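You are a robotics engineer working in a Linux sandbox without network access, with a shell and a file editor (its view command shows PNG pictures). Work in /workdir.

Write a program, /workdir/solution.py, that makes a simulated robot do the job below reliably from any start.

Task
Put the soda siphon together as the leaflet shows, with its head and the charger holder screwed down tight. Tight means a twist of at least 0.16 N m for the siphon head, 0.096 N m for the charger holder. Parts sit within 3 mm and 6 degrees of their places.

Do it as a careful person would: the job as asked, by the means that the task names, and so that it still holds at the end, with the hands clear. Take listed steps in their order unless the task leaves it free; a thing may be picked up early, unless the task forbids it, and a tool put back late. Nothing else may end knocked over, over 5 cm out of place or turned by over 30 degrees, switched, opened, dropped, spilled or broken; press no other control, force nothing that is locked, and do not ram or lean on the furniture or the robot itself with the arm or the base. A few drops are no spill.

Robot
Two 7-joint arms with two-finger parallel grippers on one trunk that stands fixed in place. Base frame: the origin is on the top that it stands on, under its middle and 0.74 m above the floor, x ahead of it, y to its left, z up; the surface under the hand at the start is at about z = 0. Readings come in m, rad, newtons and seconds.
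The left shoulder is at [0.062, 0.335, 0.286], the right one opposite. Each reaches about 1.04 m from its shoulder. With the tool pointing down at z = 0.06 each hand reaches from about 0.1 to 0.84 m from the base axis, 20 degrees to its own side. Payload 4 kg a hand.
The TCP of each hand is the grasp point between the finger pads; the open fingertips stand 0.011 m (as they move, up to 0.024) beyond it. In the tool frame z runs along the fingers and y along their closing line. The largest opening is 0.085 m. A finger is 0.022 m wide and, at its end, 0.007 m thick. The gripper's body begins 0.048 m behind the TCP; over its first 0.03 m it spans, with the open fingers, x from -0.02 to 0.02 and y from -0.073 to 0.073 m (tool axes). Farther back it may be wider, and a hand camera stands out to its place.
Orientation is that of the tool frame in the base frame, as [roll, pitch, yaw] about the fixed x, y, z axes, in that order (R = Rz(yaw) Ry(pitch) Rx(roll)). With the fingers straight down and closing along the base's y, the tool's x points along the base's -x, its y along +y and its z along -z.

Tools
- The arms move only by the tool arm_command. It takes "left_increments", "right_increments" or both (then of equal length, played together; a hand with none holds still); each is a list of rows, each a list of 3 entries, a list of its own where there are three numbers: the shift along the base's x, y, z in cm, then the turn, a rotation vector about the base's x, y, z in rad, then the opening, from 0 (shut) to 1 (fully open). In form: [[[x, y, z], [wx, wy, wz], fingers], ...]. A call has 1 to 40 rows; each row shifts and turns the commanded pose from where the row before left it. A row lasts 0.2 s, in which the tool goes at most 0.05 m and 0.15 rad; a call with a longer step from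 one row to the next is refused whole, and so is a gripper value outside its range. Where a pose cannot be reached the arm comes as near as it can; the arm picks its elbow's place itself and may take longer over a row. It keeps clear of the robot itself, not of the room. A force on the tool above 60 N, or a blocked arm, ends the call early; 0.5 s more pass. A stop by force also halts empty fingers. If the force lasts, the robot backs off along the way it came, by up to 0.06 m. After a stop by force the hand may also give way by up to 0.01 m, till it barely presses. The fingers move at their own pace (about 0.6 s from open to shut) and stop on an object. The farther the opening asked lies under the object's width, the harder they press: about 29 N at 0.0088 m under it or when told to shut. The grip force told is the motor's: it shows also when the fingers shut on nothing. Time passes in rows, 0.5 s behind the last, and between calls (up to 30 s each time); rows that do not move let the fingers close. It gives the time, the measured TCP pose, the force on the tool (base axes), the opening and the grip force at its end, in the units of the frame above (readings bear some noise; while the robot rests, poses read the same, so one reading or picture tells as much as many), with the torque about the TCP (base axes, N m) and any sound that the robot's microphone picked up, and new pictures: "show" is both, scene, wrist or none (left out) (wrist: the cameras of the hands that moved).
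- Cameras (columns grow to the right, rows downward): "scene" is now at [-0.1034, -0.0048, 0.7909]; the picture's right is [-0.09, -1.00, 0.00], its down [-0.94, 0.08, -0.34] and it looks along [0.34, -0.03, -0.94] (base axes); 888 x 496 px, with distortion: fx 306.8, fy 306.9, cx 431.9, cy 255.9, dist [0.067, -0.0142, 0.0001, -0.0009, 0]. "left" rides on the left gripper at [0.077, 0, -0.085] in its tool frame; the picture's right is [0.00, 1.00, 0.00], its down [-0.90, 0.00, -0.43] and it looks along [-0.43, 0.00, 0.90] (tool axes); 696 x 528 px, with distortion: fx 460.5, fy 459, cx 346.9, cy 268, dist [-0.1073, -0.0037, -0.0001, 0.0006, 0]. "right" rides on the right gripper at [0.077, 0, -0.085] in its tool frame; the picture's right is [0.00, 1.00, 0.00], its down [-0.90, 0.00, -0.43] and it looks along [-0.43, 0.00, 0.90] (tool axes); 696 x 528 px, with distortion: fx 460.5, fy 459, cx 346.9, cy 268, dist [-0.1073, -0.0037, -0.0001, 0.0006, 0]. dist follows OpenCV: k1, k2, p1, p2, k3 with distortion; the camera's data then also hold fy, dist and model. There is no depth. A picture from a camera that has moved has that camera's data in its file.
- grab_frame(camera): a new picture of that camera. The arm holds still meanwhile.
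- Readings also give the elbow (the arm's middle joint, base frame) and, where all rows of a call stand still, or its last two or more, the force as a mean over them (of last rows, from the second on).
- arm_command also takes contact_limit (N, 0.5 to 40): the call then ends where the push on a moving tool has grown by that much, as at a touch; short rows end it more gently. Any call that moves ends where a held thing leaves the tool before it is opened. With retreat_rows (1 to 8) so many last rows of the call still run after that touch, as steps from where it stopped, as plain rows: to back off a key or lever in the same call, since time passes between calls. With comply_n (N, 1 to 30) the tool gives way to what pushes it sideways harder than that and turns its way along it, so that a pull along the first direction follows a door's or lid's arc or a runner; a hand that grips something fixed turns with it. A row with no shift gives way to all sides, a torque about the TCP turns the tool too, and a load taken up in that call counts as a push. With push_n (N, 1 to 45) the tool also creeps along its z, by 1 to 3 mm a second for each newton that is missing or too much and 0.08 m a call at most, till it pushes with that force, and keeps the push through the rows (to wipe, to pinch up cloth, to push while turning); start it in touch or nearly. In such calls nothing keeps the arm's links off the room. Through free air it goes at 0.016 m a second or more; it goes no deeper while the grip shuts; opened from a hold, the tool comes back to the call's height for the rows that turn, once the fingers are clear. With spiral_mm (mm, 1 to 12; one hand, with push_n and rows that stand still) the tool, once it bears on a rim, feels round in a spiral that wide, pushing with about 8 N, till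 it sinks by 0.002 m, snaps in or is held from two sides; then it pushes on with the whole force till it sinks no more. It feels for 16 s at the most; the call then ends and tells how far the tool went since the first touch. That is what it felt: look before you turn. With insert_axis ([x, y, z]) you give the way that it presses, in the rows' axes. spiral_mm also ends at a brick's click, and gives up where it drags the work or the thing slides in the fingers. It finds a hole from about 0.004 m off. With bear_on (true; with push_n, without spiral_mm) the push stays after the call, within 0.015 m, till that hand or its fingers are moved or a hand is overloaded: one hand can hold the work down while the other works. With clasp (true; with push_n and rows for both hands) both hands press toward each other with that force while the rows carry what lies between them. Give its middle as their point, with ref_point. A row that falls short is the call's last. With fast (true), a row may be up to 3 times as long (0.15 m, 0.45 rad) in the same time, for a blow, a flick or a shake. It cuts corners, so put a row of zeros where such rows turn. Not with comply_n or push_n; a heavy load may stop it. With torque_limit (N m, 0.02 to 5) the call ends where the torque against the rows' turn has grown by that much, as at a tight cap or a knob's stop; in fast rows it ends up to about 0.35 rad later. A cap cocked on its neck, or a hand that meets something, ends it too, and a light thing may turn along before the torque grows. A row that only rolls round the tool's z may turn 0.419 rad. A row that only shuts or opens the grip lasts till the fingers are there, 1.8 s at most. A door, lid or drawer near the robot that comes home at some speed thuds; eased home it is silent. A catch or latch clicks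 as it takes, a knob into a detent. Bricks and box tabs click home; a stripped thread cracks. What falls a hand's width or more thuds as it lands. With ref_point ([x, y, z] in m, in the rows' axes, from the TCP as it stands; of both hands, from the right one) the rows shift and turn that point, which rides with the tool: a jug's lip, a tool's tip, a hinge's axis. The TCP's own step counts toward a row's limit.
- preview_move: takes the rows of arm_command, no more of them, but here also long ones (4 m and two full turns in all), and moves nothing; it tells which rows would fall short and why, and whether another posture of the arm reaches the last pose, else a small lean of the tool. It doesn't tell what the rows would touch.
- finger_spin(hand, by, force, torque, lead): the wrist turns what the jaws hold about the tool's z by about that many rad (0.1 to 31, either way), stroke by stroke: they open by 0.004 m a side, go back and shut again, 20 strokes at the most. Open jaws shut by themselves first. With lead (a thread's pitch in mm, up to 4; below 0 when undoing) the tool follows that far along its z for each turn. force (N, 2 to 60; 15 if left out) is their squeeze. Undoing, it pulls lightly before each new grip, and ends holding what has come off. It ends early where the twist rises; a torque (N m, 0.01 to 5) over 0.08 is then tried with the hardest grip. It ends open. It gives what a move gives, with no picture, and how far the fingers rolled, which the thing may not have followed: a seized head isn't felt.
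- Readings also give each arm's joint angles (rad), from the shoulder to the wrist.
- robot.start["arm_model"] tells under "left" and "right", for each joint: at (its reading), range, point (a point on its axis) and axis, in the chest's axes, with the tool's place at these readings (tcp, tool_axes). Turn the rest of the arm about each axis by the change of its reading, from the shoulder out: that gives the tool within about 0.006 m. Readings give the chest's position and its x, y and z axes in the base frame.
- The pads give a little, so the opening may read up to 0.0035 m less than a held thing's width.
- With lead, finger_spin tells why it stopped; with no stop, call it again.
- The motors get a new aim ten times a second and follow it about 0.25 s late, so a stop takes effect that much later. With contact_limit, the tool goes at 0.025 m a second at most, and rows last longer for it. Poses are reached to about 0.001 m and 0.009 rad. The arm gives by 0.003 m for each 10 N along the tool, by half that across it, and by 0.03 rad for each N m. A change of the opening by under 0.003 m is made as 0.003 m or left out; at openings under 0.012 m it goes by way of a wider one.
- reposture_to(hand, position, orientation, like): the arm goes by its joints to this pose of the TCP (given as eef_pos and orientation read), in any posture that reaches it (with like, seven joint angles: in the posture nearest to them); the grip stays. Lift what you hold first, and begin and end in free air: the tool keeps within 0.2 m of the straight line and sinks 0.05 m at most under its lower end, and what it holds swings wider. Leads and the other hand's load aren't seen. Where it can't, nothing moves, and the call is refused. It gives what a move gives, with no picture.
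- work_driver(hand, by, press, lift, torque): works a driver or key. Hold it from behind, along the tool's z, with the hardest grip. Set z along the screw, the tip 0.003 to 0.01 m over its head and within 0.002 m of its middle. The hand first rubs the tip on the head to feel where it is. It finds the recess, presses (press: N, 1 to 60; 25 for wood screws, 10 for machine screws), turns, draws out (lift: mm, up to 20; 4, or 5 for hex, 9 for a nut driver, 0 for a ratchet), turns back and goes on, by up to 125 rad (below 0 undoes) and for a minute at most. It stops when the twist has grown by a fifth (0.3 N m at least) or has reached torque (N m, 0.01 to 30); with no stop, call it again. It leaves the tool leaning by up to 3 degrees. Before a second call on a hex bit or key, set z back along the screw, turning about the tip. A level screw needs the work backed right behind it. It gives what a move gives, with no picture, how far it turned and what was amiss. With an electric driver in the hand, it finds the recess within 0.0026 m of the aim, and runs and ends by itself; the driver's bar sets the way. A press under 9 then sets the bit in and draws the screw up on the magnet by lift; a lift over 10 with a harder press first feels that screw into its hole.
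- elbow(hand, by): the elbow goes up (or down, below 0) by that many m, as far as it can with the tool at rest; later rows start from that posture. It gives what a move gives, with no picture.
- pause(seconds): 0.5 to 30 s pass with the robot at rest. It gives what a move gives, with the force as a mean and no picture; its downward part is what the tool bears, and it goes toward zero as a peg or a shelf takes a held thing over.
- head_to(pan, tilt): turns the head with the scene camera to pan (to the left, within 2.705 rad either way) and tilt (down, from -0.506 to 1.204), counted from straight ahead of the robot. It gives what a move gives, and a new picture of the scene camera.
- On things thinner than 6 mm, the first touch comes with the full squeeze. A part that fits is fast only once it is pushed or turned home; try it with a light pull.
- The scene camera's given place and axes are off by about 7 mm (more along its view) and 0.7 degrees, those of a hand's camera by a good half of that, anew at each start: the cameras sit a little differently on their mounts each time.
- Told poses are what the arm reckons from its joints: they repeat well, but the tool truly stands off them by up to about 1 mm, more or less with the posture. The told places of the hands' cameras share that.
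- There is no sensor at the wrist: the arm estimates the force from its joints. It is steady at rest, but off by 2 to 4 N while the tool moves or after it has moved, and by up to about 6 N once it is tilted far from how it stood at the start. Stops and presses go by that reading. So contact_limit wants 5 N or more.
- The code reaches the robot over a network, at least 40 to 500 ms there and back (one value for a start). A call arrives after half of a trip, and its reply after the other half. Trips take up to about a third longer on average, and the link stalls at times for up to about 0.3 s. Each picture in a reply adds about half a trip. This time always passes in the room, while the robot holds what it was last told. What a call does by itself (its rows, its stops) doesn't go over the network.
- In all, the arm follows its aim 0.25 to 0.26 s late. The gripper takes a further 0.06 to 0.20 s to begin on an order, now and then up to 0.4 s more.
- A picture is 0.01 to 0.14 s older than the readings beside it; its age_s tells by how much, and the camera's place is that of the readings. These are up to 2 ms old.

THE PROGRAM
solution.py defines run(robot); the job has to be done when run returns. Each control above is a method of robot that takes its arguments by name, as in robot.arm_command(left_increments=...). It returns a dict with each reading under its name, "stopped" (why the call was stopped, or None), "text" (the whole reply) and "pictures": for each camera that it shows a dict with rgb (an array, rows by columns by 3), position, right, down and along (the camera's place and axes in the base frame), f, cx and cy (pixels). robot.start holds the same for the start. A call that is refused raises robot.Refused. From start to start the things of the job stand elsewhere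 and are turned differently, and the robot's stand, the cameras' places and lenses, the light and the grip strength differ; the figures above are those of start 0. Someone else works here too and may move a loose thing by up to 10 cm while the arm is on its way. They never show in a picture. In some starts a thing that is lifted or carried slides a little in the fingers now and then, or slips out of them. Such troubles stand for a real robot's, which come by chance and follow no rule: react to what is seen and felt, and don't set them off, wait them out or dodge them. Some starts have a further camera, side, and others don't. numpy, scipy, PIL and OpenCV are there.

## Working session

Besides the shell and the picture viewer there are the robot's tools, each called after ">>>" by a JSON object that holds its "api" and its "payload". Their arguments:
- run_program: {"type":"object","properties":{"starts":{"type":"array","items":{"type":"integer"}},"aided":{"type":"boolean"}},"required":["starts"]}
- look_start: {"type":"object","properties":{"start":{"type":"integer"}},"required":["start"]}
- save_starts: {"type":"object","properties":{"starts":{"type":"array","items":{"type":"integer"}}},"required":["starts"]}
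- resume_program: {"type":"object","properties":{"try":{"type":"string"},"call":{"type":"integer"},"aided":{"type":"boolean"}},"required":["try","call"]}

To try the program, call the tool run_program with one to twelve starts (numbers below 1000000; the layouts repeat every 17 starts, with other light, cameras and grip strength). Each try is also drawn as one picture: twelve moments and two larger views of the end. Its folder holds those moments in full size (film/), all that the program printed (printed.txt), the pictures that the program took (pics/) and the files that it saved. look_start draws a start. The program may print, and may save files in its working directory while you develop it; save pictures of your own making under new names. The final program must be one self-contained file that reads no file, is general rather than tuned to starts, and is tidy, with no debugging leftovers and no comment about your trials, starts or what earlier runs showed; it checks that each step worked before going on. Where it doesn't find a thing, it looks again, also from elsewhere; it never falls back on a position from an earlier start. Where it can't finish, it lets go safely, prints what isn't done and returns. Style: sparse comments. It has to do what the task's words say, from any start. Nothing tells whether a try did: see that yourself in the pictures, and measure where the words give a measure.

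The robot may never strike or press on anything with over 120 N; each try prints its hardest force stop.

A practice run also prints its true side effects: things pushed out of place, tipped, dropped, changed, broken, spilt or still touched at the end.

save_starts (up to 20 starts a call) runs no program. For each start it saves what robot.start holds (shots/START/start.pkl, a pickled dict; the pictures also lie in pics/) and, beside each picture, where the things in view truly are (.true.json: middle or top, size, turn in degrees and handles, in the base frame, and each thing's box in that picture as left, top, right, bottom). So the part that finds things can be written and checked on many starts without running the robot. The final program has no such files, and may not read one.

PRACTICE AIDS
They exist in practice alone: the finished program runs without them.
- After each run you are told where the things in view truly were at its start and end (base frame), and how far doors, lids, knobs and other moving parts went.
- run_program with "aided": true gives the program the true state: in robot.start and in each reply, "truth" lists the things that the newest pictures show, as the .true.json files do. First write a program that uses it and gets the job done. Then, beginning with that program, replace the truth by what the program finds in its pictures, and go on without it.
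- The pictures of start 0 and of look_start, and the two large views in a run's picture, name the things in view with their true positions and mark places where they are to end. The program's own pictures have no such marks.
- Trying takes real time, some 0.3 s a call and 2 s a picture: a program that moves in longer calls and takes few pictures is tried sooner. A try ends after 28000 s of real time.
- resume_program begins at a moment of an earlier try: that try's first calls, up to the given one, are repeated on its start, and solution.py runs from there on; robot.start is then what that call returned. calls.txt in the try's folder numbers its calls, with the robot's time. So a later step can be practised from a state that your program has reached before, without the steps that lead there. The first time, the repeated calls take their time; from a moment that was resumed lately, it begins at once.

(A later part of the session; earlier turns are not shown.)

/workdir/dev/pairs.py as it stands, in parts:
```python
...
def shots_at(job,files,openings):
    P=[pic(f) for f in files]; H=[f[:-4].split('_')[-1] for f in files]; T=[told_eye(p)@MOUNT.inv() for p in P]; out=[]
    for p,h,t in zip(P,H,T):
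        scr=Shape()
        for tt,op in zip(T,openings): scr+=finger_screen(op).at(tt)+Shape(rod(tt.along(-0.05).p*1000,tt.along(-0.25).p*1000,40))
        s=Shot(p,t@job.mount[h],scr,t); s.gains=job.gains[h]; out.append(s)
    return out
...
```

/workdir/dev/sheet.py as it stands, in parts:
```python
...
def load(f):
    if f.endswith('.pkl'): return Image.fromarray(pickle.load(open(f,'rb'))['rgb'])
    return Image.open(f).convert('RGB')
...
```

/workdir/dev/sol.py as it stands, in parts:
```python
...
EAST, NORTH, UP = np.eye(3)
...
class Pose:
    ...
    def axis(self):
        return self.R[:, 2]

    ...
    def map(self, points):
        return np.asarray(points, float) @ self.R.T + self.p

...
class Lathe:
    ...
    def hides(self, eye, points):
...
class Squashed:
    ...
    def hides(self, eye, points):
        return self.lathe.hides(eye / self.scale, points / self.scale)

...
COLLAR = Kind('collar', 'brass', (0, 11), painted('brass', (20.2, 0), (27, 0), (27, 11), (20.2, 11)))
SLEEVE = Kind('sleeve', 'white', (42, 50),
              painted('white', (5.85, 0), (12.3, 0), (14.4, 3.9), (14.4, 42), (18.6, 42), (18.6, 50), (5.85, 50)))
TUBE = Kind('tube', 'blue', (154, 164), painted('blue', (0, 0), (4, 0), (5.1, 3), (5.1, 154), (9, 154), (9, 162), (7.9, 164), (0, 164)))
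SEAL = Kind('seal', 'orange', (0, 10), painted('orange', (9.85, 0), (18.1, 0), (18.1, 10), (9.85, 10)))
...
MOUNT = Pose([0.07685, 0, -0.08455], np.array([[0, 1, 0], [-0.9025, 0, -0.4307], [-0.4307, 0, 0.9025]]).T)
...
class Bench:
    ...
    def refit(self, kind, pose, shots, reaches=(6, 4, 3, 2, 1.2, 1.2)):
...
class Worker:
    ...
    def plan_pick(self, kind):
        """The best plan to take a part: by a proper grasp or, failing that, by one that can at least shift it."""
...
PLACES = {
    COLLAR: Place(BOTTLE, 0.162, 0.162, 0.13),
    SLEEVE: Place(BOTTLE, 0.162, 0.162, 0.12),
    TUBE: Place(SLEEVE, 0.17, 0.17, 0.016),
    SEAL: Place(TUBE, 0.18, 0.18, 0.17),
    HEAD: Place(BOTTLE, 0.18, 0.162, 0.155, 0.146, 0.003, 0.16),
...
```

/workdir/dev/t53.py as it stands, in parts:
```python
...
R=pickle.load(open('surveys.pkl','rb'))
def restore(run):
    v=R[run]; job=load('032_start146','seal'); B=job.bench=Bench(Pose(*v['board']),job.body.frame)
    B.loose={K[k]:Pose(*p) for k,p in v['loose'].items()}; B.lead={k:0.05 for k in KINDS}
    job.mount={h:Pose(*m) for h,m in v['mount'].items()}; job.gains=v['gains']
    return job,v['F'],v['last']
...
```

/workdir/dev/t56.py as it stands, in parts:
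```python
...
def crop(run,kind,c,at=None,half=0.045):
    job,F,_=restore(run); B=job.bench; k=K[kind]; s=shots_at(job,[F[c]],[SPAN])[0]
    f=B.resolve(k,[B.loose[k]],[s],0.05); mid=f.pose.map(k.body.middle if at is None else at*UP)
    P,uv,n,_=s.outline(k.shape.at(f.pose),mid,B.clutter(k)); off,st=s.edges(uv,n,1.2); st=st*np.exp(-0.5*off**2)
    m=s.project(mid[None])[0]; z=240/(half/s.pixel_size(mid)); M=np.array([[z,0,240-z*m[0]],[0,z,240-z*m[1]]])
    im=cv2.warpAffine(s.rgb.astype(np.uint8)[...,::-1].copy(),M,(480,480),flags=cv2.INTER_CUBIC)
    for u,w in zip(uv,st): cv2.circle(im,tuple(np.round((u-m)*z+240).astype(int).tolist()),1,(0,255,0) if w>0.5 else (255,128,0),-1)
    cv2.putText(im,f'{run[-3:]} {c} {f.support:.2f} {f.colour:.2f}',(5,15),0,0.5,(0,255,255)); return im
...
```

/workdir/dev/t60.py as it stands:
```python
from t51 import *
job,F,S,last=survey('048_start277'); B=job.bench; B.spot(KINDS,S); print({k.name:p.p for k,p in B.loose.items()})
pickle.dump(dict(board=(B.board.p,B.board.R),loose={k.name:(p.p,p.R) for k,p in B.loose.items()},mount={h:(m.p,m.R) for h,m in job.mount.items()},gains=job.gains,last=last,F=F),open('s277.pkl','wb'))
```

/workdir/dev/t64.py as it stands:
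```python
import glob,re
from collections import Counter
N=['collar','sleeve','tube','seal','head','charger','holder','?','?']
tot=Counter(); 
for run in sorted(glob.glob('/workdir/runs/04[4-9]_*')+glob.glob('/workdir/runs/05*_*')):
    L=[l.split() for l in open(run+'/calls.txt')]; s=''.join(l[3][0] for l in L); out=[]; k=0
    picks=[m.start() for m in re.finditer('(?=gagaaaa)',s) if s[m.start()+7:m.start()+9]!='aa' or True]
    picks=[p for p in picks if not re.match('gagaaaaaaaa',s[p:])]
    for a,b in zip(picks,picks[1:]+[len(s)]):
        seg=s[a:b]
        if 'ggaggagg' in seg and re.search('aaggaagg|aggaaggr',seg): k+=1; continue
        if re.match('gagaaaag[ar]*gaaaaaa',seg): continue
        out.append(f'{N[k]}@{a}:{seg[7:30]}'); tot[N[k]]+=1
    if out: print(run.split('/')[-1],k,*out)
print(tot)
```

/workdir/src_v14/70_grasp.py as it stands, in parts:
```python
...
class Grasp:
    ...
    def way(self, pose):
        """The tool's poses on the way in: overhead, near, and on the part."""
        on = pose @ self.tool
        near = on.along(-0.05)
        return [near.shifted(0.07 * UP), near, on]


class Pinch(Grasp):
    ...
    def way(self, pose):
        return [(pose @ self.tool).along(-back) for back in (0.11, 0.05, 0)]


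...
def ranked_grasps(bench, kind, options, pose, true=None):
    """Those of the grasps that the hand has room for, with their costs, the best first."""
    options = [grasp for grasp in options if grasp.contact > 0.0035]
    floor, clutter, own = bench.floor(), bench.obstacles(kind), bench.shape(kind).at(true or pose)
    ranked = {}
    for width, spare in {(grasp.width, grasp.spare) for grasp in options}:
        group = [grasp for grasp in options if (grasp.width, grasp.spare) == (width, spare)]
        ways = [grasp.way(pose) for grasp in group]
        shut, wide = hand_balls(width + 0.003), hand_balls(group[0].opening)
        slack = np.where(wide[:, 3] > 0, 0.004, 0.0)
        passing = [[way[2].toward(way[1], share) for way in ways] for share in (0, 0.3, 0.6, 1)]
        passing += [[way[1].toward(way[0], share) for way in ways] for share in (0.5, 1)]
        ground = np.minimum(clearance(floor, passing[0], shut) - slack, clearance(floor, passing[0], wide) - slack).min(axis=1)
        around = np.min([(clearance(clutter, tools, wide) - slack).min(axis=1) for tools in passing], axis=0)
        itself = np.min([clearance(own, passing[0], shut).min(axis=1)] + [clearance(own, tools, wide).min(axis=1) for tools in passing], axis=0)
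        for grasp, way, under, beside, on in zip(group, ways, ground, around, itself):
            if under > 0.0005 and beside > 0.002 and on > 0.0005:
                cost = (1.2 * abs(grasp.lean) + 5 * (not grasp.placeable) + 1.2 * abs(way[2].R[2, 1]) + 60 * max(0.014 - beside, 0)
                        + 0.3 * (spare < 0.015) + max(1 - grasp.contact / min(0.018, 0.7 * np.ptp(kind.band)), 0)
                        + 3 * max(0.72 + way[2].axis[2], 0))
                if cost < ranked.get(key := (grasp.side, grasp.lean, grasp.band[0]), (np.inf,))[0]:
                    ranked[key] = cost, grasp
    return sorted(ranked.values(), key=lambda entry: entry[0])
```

View /tmp/a.png

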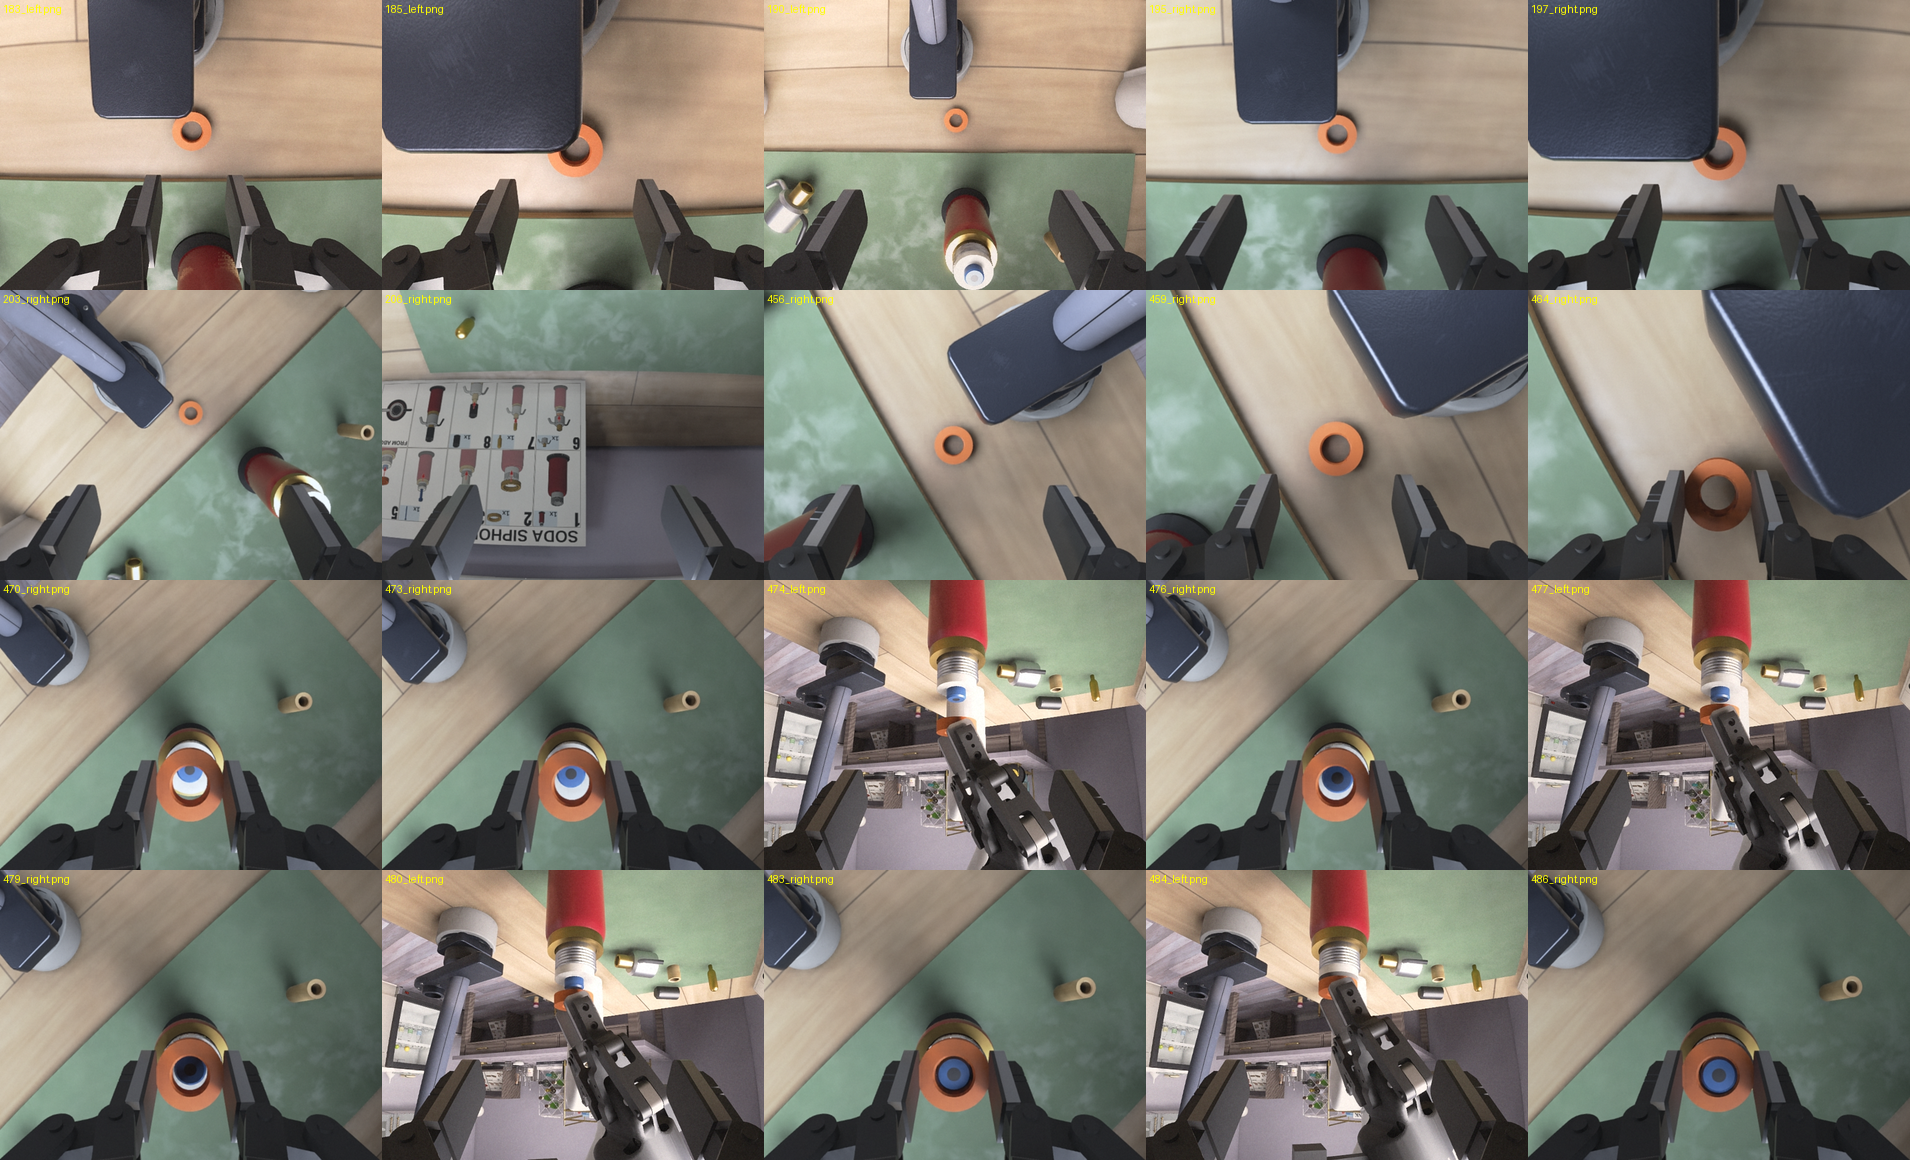

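View /tmp/b.png

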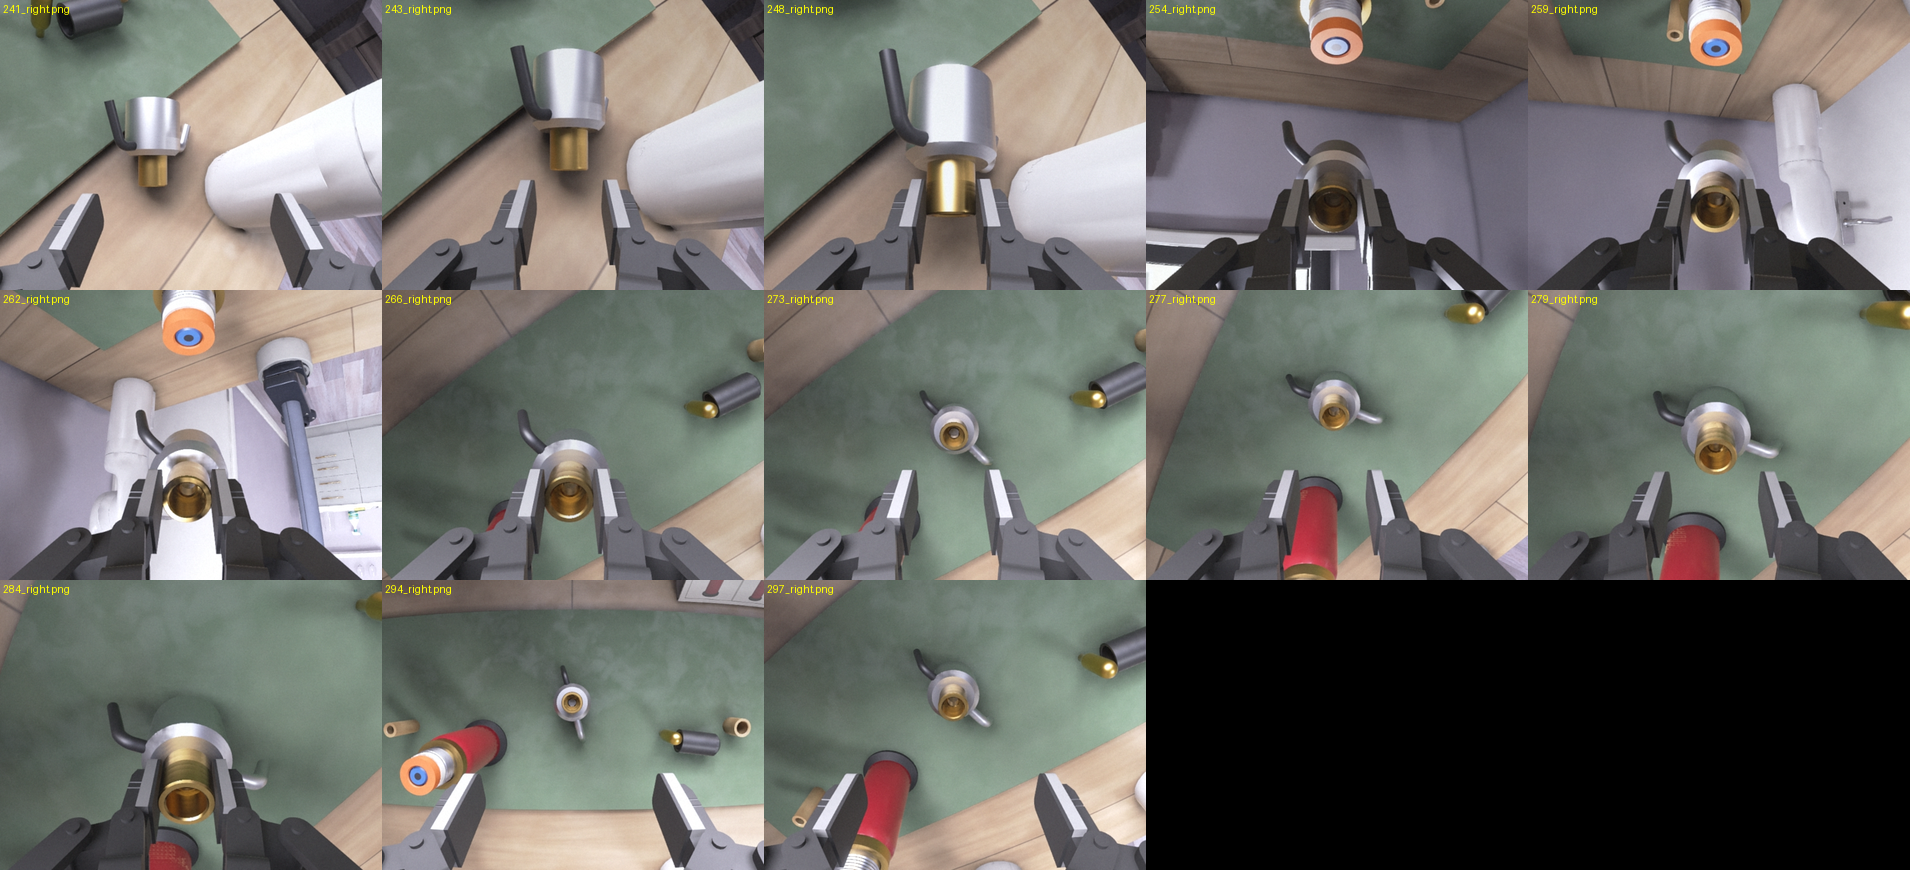

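```bash
cd /workdir && python3 - <<'EOF'
p='src/70_grasp.py'; s=open(p).read()
def rep(a,b):
    global s
    assert s.count(a)==1,a
    s=s.replace(a,b)
rep("""    ranked = {}
    for width""","""    ranked, marks = {}, pose.map(kind.hull[::max(1, len(kind.hull) // 40)])
    for width""")
rep("""                cost = (1.2 * abs(grasp.lean)""","""                hidden = bench.frame.hides((way[1] @ MOUNT).p, marks).mean()
                cost = (1.2 * abs(grasp.lean)""")
rep("""                        + 3 * max(0.72 + way[2].axis[2], 0))""","""                        + 3 * max(0.72 + way[2].axis[2], 0) + 4 * max(hidden - 0.2, 0))""")
open(p,'w').write(s)
EOF
cd dev && sed -e 's/048_start277/051_start295/; s/s277/s295/' t60.py > t70.py && python3 t70.py && cat > t71.py <<'EOF'
import t53
from t53 import *
t53.R['051_start295']=pickle.load(open('s295.pkl','rb'))
job,F,_=restore('051_start295'); B=job.bench; body=job.body
for k in (COLLAR,SLEEVE,TUBE): B.loose.pop(k,None)
B.mounted={k:Pose(PLACES[k].rest*UP,np.eye(3)) for k in (COLLAR,SLEEVE,TUBE)}
pose=B.loose[SEAL]; marks=pose.map(SEAL.hull)
for c in (159,161,170,172,411,413):
    s=shots_at(job,[F[c]],[0.056])[0]; f=B.refit(SEAL,pose,[s]); print(c,'hidden',B.frame.hides(s.eye.p,marks).mean().round(2),'seen',round(f.seen,2),'support',round(f.support,2),'colour',round(f.colour,2))
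for i in range(3):
    t=time.time(); plan=job.plan_pick(SEAL); g=plan.grasp
    print(plan.hand,round(plan.cost,2),np.degrees([g.side,g.lean]),'hidden',B.frame.hides((plan.way[1]@MOUNT).p,marks).mean().round(2),round(time.time()-t,1)); job.failed.append((plan.hand,plan.way[0]))
EOF
echo before; python3 t71.py; cat ../src/*.py > sol.py; echo after; python3 t71.py | tail -3
```

```text
{'bottle': array([0.239, 0.043, 0.01 ]), 'head': array([ 0.254, -0.253,  0.036]), 'tube': array([0.286, 0.18 , 0.009]), 'seal': array([0.097, 0.027, 0.   ]), 'charger': array([ 0.366, -0.365,  0.009]), 'collar': array([ 0.108, -0.156,  0.001]), 'sleeve': array([ 0.213, -0.111,  0.01 ]), 'holder': array([ 0.274, -0.47 ,  0.028])}
before
159 hidden 0.35 seen 0.63 support 0.78 colour 1.0
161 hidden 0.84 seen 0.21 support 0.89 colour 1.0
170 hidden 0.37 seen 0.66 support 0.7 colour 1.0
172 hidden 0.69 seen 0.28 support 0.74 colour 1.0
411 hidden 0.0 seen 1.0 support 0.87 colour 1.0
413 hidden 0.0 seen 1.0 support 0.78 colour 1.0
right 2.29 [180. -12.] hidden 0.72 0.8
right 2.37 [210. -12.] hidden 0.83 0.8
left 2.5 [180. -12.] hidden 0.72 0.8
after
right 2.62 [240. -25.] hidden 0.0 0.8
right 3.01 [60. 25.] hidden 0.0 0.8
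right 4.12 [240. -25.] hidden 0.0 0.8
```

```bash
cd /workdir && cp dev/sol.py solution.py && cp solution.py dev/final_v15.py && rm -rf src_v15 && cp -r src src_v15 && diff dev/final_v14.py solution.py; grep -n "print(\|open(\|pickle\|imwrite\|truth" solution.py; awk '{ if (length($0)>145) print FNR": "length($0) }' solution.py
```

```text
1366c1366
<     ranked = {}
---
>     ranked, marks = {}, pose.map(kind.hull[::max(1, len(kind.hull) // 40)])
1378a1379
>                 hidden = bench.frame.hides((way[1] @ MOUNT).p, marks).mean()
1381c1382
<                         + 3 * max(0.72 + way[2].axis[2], 0))
---
>                         + 3 * max(0.72 + way[2].axis[2], 0) + 4 * max(hidden - 0.2, 0))
2255:        print(f'Stopped: {trouble}.')
2258:    print(f'Not done: {", ".join(left)}.' if left else 'The siphon is put together, with head and charger holder tight.')
```

>>> {"api": "run_program", "payload": {"starts": [304,305,306,307,308,309,310,311,312,313,314,315]}}

```text
start 304: the program ran to its end; ended at 952 s after 434 calls; force stops 0; side effects: none; picture: runs/052_start304/film.png
truly, at the start (base frame, m): siphon bottle middle [0.246, -0.112, 0.09], turned -57.0 degrees; neck collar middle [0.228, 0.028, 0.015], turned -49.0 degrees; level sleeve middle [0.187, 0.123, 0.034], turned -54.0 degrees; riser tube middle [0.287, 0.182, 0.091], turned -90.0 degrees; rubber seal middle [0.204, 0.272, 0.014], turned -132.0 degrees; soda charger middle [0.336, -0.347, 0.042], turned 104.0 degrees; siphon head middle [0.103, -0.104, 0.025], turned -103.0 degrees; charger holder middle [0.212, -0.221, 0.027], turned 145.0 degrees; green work board middle [0.307, -0.078, 0.035], turned -90.0 degrees
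truly, at the end (base frame, m): siphon bottle middle [0.247, -0.11, 0.09], turned -56.0 degrees; neck collar middle [0.247, -0.11, 0.145], turned -48.0 degrees; siphon head middle [0.248, -0.107, 0.194], turned 72.0 degrees; charger holder middle [0.247, -0.11, 0.248], turned 23.0 degrees
The siphon is put together, with head and charger holder tight.

start 305: the program ran to its end; ended at 943 s after 436 calls; force stops 0; side effects: none; picture: runs/052_start305/film.png
truly, at the start (base frame, m): siphon bottle middle [0.224, 0.182, 0.09], turned -21.0 degrees; neck collar middle [0.232, 0.386, 0.015], turned -159.0 degrees; level sleeve middle [0.105, 0.092, 0.025], turned 70.0 degrees; riser tube middle [0.287, 0.282, 0.091], turned -90.0 degrees; rubber seal middle [0.221, 0.304, 0.014], turned -22.0 degrees; soda charger middle [0.296, -0.28, 0.042], turned 144.0 degrees; siphon head middle [0.183, -0.176, 0.034], turned 10.0 degrees; charger holder middle [0.145, -0.047, 0.026], turned 96.0 degrees; green work board middle [0.307, 0.022, 0.035], turned -90.0 degrees
truly, at the end (base frame, m): siphon bottle middle [0.325, 0.027, 0.09], turned -15.0 degrees; neck collar middle [0.325, 0.027, 0.145], turned -85.0 degrees; siphon head middle [0.322, 0.025, 0.194], turned -152.0 degrees; charger holder middle [0.325, 0.027, 0.248], turned -94.0 degrees
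The siphon is put together, with head and charger holder tight.

start 306: the program ran to its end; ended at 981 s after 419 calls; force stops 0; side effects: none; picture: runs/052_start306/film.png
truly, at the start (base frame, m): siphon bottle middle [0.237, 0.035, 0.09], turned -127.0 degrees; neck collar middle [0.207, 0.147, 0.015], turned -90.0 degrees; level sleeve middle [0.111, 0.183, 0.017], turned -74.0 degrees; riser tube middle [0.287, 0.282, 0.091], turned -90.0 degrees; rubber seal middle [0.062, 0.227, 0.005], turned -118.0 degrees; soda charger middle [0.265, -0.262, 0.042], turned -79.0 degrees; siphon head middle [0.19, -0.164, 0.034], turned 95.0 degrees; charger holder middle [0.094, 0.003, 0.018], turned 118.0 degrees; green work board middle [0.307, 0.022, 0.035], turned -90.0 degrees
truly, at the end (base frame, m): siphon bottle middle [0.237, 0.034, 0.09], turned -125.0 degrees; neck collar middle [0.238, 0.034, 0.145], turned -85.0 degrees; siphon head middle [0.234, 0.033, 0.194], turned -155.0 degrees; charger holder middle [0.237, 0.034, 0.248], turned -67.0 degrees
truly, parts that move: door lever turns from 0 (shut) to 40 (open) degrees: -0 at the start, -0 to -0 on the way, -0 at the end
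The siphon is put together, with head and charger holder tight.

start 307: the program ran to its end; ended at 955 s after 400 calls; force stops 0; side effects: none; picture: runs/052_start307/film.png
truly, at the start (base frame, m): siphon bottle middle [0.235, 0.03, 0.09], turned -56.0 degrees; neck collar middle [0.134, 0.183, 0.012], turned -91.0 degrees; level sleeve middle [0.253, 0.236, 0.034], turned 102.0 degrees; riser tube middle [0.287, 0.182, 0.091], turned -90.0 degrees; rubber seal middle [0.142, 0.0, 0.012], turned -164.0 degrees; soda charger middle [0.287, -0.434, 0.042], turned 81.0 degrees; siphon head middle [0.18, -0.206, 0.034], turned -131.0 degrees; charger holder middle [0.236, -0.427, 0.027], turned -146.0 degrees; green work board middle [0.307, -0.078, 0.035], turned -90.0 degrees
truly, at the end (base frame, m): siphon bottle middle [0.237, 0.033, 0.09], turned -64.0 degrees; neck collar middle [0.236, 0.033, 0.145], turned -160.0 degrees; siphon head middle [0.239, 0.03, 0.194], turned -58.0 degrees; charger holder middle [0.237, 0.033, 0.248], turned -39.0 degrees
The siphon is put together, with head and charger holder tight.

start 308: the program ran to its end; ended at 1067 s after 444 calls; force stops 0; side effects: none; picture: runs/052_start308/film.png
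truly, at the start (base frame, m): siphon bottle middle [0.126, -0.187, 0.081], turned 178.0 degrees; neck collar middle [0.288, 0.066, 0.015], turned -130.0 degrees; level sleeve middle [0.303, 0.28, 0.034], turned 80.0 degrees; riser tube middle [0.337, 0.182, 0.091], turned -90.0 degrees; rubber seal middle [0.188, 0.141, 0.011], turned -150.0 degrees; soda charger middle [0.312, -0.388, 0.042], turned -143.0 degrees; siphon head middle [0.293, -0.297, 0.034], turned 23.0 degrees; charger holder middle [0.165, -0.087, 0.018], turned -108.0 degrees; siphon leaflet middle [0.633, -0.433, 0.133], turned -92.0 degrees; green work board middle [0.357, -0.078, 0.035], turned -90.0 degrees
truly, at the end (base frame, m): siphon bottle middle [0.342, -0.123, 0.09], turned 176.0 degrees; neck collar middle [0.342, -0.124, 0.145], turned -140.0 degrees; siphon head middle [0.339, -0.121, 0.194], turned 144.0 degrees; charger holder middle [0.342, -0.123, 0.248], turned 178.0 degrees
The siphon is put together, with head and charger holder tight.

start 309: the program ran to its end; ended at 979 s after 458 calls; force stops 0; side effects: none; picture: runs/052_start309/film.png
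truly, at the start (base frame, m): siphon bottle middle [0.249, 0.017, 0.09], turned 14.0 degrees; neck collar middle [0.091, 0.141, 0.006], turned 98.0 degrees; level sleeve middle [0.163, 0.244, 0.034], turned 100.0 degrees; riser tube middle [0.287, 0.282, 0.091], turned -90.0 degrees; rubber seal middle [0.213, 0.16, 0.014], turned 79.0 degrees; soda charger middle [0.267, -0.315, 0.042], turned -34.0 degrees; siphon head middle [0.12, -0.011, 0.025], turned 117.0 degrees; charger holder middle [0.218, -0.14, 0.027], turned 94.0 degrees; green work board middle [0.307, 0.022, 0.035], turned -90.0 degrees
truly, at the end (base frame, m): siphon bottle middle [0.248, 0.019, 0.09], turned 6.0 degrees; neck collar middle [0.247, 0.019, 0.145], turned 69.0 degrees; siphon head middle [0.248, 0.016, 0.194], turned -77.0 degrees; charger holder middle [0.248, 0.019, 0.248], turned -63.0 degrees
The siphon is put together, with head and charger holder tight.

start 310: the program ran to its end; ended at 851 s after 408 calls; force stops 0; side effects: none; picture: runs/052_start310/film.png
truly, at the start (base frame, m): siphon bottle middle [0.3, 0.028, 0.09], turned -145.0 degrees; neck collar middle [0.286, 0.155, 0.015], turned -88.0 degrees; level sleeve middle [0.073, 0.168, 0.025], turned 102.0 degrees; riser tube middle [0.337, 0.232, 0.091], turned -90.0 degrees; rubber seal middle [0.155, 0.095, 0.005], turned -130.0 degrees; soda charger middle [0.324, -0.148, 0.042], turned -65.0 degrees; siphon head middle [0.153, -0.083, 0.025], turned -107.0 degrees; charger holder middle [0.277, -0.289, 0.027], turned 113.0 degrees; green work board middle [0.357, -0.028, 0.035], turned -90.0 degrees
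truly, at the end (base frame, m): siphon bottle middle [0.3, 0.026, 0.09], turned -151.0 degrees; neck collar middle [0.299, 0.026, 0.145], turned -115.0 degrees; level sleeve middle [0.3, 0.027, 0.154], turned 64.0 degrees; riser tube middle [0.3, 0.026, 0.107], turned -117.0 degrees; rubber seal middle [0.301, 0.026, 0.184], turned -164.0 degrees; siphon head middle [0.303, 0.026, 0.194], turned -8.0 degrees; charger holder middle [0.3, 0.026, 0.248], turned -87.0 degrees
The siphon is put together, with head and charger holder tight.

start 311: the program ran to its end; ended at 977 s after 423 calls; force stops 0; side effects: none; picture: runs/052_start311/film.png
truly, at the start (base frame, m): siphon bottle middle [0.211, -0.356, 0.09], turned 99.0 degrees; neck collar middle [0.227, -0.031, 0.015], turned 71.0 degrees; level sleeve middle [0.156, -0.199, 0.025], turned -160.0 degrees; riser tube middle [0.337, 0.132, 0.091], turned -90.0 degrees; rubber seal middle [0.236, 0.146, 0.014], turned 103.0 degrees; soda charger middle [0.432, -0.387, 0.042], turned -114.0 degrees; siphon head middle [0.306, -0.27, 0.034], turned -94.0 degrees; charger holder middle [0.265, -0.483, 0.027], turned -84.0 degrees; siphon leaflet middle [0.637, -0.51, 0.133], turned -90.0 degrees; green work board middle [0.357, -0.128, 0.035], turned -90.0 degrees
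truly, at the end (base frame, m): siphon bottle middle [0.406, -0.036, 0.09], turned 99.0 degrees; neck collar middle [0.406, -0.035, 0.145], turned 74.0 degrees; level sleeve middle [0.406, -0.036, 0.154], turned 68.0 degrees; rubber seal middle [0.406, -0.036, 0.184], turned -124.0 degrees; siphon head middle [0.407, -0.033, 0.194], turned 67.0 degrees; charger holder middle [0.406, -0.036, 0.248], turned -61.0 degrees
The siphon is put together, with head and charger holder tight.

start 312: the program ran to its end; ended at 908 s after 465 calls; force stops 0; side effects: none; picture: runs/052_start312/film.png
truly, at the start (base frame, m): siphon bottle middle [0.24, 0.043, 0.09], turned 167.0 degrees; neck collar middle [0.109, -0.156, 0.006], turned -129.0 degrees; level sleeve middle [0.214, -0.111, 0.034], turned 155.0 degrees; riser tube middle [0.287, 0.182, 0.091], turned -90.0 degrees; rubber seal middle [0.098, 0.027, 0.005], turned 22.0 degrees; soda charger middle [0.367, -0.366, 0.042], turned 93.0 degrees; siphon head middle [0.224, -0.228, 0.034], turned -134.0 degrees; charger holder middle [0.248, -0.454, 0.027], turned 56.0 degrees; siphon leaflet middle [0.582, -0.39, 0.133], turned -91.0 degrees; green work board middle [0.307, -0.078, 0.035], turned -90.0 degrees
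truly, at the end (base frame, m): siphon bottle middle [0.243, 0.044, 0.09], turned 172.0 degrees; neck collar middle [0.243, 0.044, 0.145], turned -103.0 degrees; siphon head middle [0.239, 0.044, 0.194], turned -179.0 degrees; charger holder middle [0.243, 0.044, 0.248], turned -15.0 degrees
The siphon is put together, with head and charger holder tight.

start 313: the program ran to its end; ended at 1173 s after 615 calls; force stops 0; side effects: none; picture: runs/052_start313/film.png
truly, at the start (base frame, m): siphon bottle middle [0.174, 0.041, 0.087], turned -140.0 degrees; neck collar middle [0.261, 0.375, 0.015], turned -35.0 degrees; level sleeve middle [0.305, 0.211, 0.034], turned -8.0 degrees; riser tube middle [0.337, 0.282, 0.091], turned -90.0 degrees; rubber seal middle [0.218, 0.298, 0.014], turned -73.0 degrees; soda charger middle [0.398, -0.308, 0.042], turned -32.0 degrees; siphon head middle [0.224, -0.102, 0.034], turned 36.0 degrees; charger holder middle [0.223, -0.356, 0.027], turned -136.0 degrees; green work board middle [0.357, 0.022, 0.035], turned -90.0 degrees; siphon leaflet middle [0.634, -0.255, 0.133], turned -91.0 degrees
truly, at the end (base frame, m): siphon bottle middle [0.31, 0.068, 0.09], turned -147.0 degrees; neck collar middle [0.309, 0.068, 0.145], turned 142.0 degrees; siphon head middle [0.306, 0.067, 0.194], turned -160.0 degrees; charger holder middle [0.31, 0.068, 0.248], turned 68.0 degrees
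The siphon is put together, with head and charger holder tight.

start 314: the program ran to its end; ended at 977 s after 446 calls; force stops 0; side effects: none; picture: runs/052_start314/film.png
truly, at the start (base frame, m): siphon bottle middle [0.203, 0.223, 0.09], turned 13.0 degrees; neck collar middle [0.109, 0.006, 0.006], turned -148.0 degrees; level sleeve middle [0.179, 0.106, 0.034], turned 59.0 degrees; riser tube middle [0.287, 0.232, 0.091], turned -90.0 degrees; rubber seal middle [0.166, 0.303, 0.014], turned 92.0 degrees; soda charger middle [0.374, -0.279, 0.042], turned -167.0 degrees; siphon head middle [0.099, -0.22, 0.025], turned -93.0 degrees; charger holder middle [0.216, -0.161, 0.027], turned 69.0 degrees; green work board middle [0.307, -0.028, 0.035], turned -90.0 degrees
truly, at the end (base frame, m): siphon bottle middle [0.325, 0.021, 0.09], turned 14.0 degrees; neck collar middle [0.325, 0.021, 0.145], turned -68.0 degrees; siphon head middle [0.322, 0.022, 0.194], turned 162.0 degrees; charger holder middle [0.325, 0.021, 0.248], turned -101.0 degrees
The siphon is put together, with head and charger holder tight.

start 315: the program ran to its end; ended at 952 s after 435 calls; force stops 0; side effects: none; picture: runs/052_start315/film.png
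truly, at the start (base frame, m): siphon bottle middle [0.252, 0.042, 0.09], turned -40.0 degrees; neck collar middle [0.223, 0.207, 0.015], turned 178.0 degrees; level sleeve middle [0.117, 0.164, 0.016], turned 86.0 degrees; riser tube middle [0.287, 0.382, 0.091], turned -90.0 degrees; rubber seal middle [0.24, 0.457, 0.014], turned 76.0 degrees; soda charger middle [0.286, -0.25, 0.042], turned 33.0 degrees; siphon head middle [0.134, -0.042, 0.026], turned 73.0 degrees; charger holder middle [0.162, 0.091, 0.027], turned -102.0 degrees; green work board middle [0.307, 0.122, 0.035], turned -90.0 degrees; siphon leaflet middle [0.585, -0.234, 0.133], turned -90.0 degrees
truly, at the end (base frame, m): siphon bottle middle [0.253, 0.046, 0.09], turned -52.0 degrees; neck collar middle [0.254, 0.046, 0.145], turned 153.0 degrees; siphon head middle [0.25, 0.045, 0.194], turned -160.0 degrees; charger holder middle [0.253, 0.046, 0.248], turned 38.0 degrees
The siphon is put together, with head and charger holder tight.
```

```bash
cd /workdir; cmp solution.py dev/final_v15.py && echo same; python3 dev/t64.py | grep ^052; awk '{printf "%s", substr($4,1,1)}' runs/052_start313/calls.txt; echo; for d in runs/052_*; do echo $d $(wc -l < $d/calls.txt) $(cat $d/printed.txt | tail -3); done
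```

```text
same
052_start309 7 charger@285:arrrgagaaargagaagfgfgaa
052_start312 7 head@193:gappaarragrr head@212:gappaarragrr
052_start313 7 sleeve@98:garrppaarragrr tube@159:grrppaarragrrrgrrr tube@184:ppaarrrgrrrgrrgrr tube@232:garrrrgr holder@453:gappaarrragrr holder@494:gappaarragrrgrrgrr
052_start314 7 collar@39:gppppaarragrr
grragagaggrrgrrgrrgrragagaggrrgrrgrrgrrgagaaaagaagaaaaaagrrgagaaaagarrrgaraggaggaggaaggaaggaaggrrrgagaaaagarrppaarragrrgagaaaagarrrgarggaggaggaggaaggaaggaaggrrgagaaaagrrppaarragrrrgrrrgagaaaappaarrrgrrrgrrgrrgagaaaagaagaaaaaagrrrgrrgagaaaagarrrrgrgagaaaaaagrrrrgaraggaggaggaaggaaggaaggrrgagaaaagarrrgaraggaggaggaaggaggaaggrrrgagaaaagarrrgaraggaggaggaggaaggaaggrrrgagaaargagaagfgfgfgfgaagrgagaaaaaaaaaaaaaarrrragrragrgagaaaagarrgarggaggaggaaggaaggaaggrrrgagaaaagappaarrragrrgagaaaagarrgaaaaaagrrgagaaaagappaarragrrgrrgrrgagaaaagaagaaaaaagrrgagaaaagarrrgaraggaggaggaggaaggaaggrrrgagaaargagaagfgfgfgfgfgaaaarragrragrr
runs/052_start304 433 The siphon is put together, with head and charger holder tight.
runs/052_start305 435 The siphon is put together, with head and charger holder tight.
runs/052_start306 418 The siphon is put together, with head and charger holder tight.
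runs/052_start307 400 The siphon is put together, with head and charger holder tight.
runs/052_start308 443 The siphon is put together, with head and charger holder tight.
runs/052_start309 458 The siphon is put together, with head and charger holder tight.
runs/052_start310 408 The siphon is put together, with head and charger holder tight.
runs/052_start311 423 The siphon is put together, with head and charger holder tight.
runs/052_start312 465 The siphon is put together, with head and charger holder tight.
runs/052_start313 614 The siphon is put together, with head and charger holder tight.
runs/052_start314 446 The siphon is put together, with head and charger holder tight.
runs/052_start315 435 The siphon is put together, with head and charger holder tight.
```

```bash
cd /workdir; cat dev/t64.py; ls runs/052_start313; ls runs/052_start313/film | head -20; python3 - <<'E'
from PIL import Image, ImageDraw
import glob
ds=sorted(glob.glob('runs/052_*'))
W,H=640,360
S=Image.new('RGB',(W*3,H*4))
for i,d in enumerate(ds):
    im=Image.open(d+'/film.png').convert('RGB').crop((0,620,640,980))
    ImageDraw.Draw(im).text((5,345),d,fill=(255,255,0))
    S.paste(im,((i%3)*W,(i//3)*H))
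S.save('/tmp/end052.png')
E
```

```text
import glob,re
from collections import Counter
N=['collar','sleeve','tube','seal','head','charger','holder','?','?']
tot=Counter(); 
for run in sorted(glob.glob('/workdir/runs/04[4-9]_*')+glob.glob('/workdir/runs/05*_*')):
    L=[l.split() for l in open(run+'/calls.txt')]; s=''.join(l[3][0] for l in L); out=[]; k=0
    picks=[m.start() for m in re.finditer('(?=gagaaaa)',s) if s[m.start()+7:m.start()+9]!='aa' or True]
    picks=[p for p in picks if not re.match('gagaaaaaaaa',s[p:])]
    for a,b in zip(picks,picks[1:]+[len(s)]):
        seg=s[a:b]
        if 'ggaggagg' in seg and re.search('aaggaagg|aggaaggr',seg): k+=1; continue
        if re.match('gagaaaag[ar]*gaaaaaa',seg): continue
        out.append(f'{N[k]}@{a}:{seg[7:30]}'); tot[N[k]]+=1
    if out: print(run.split('/')[-1],k,*out)
print(tot)
calls.txt
film
film.png
pics
printed.txt
solution.py
00_0s.png
01_33s.png
02_93s.png
03_135s.png
04_192s.png
05_269s.png
06_338s.png
07_483s.png
08_680s.png
09_840s.png
10_987s.png
11_1173s.png
```

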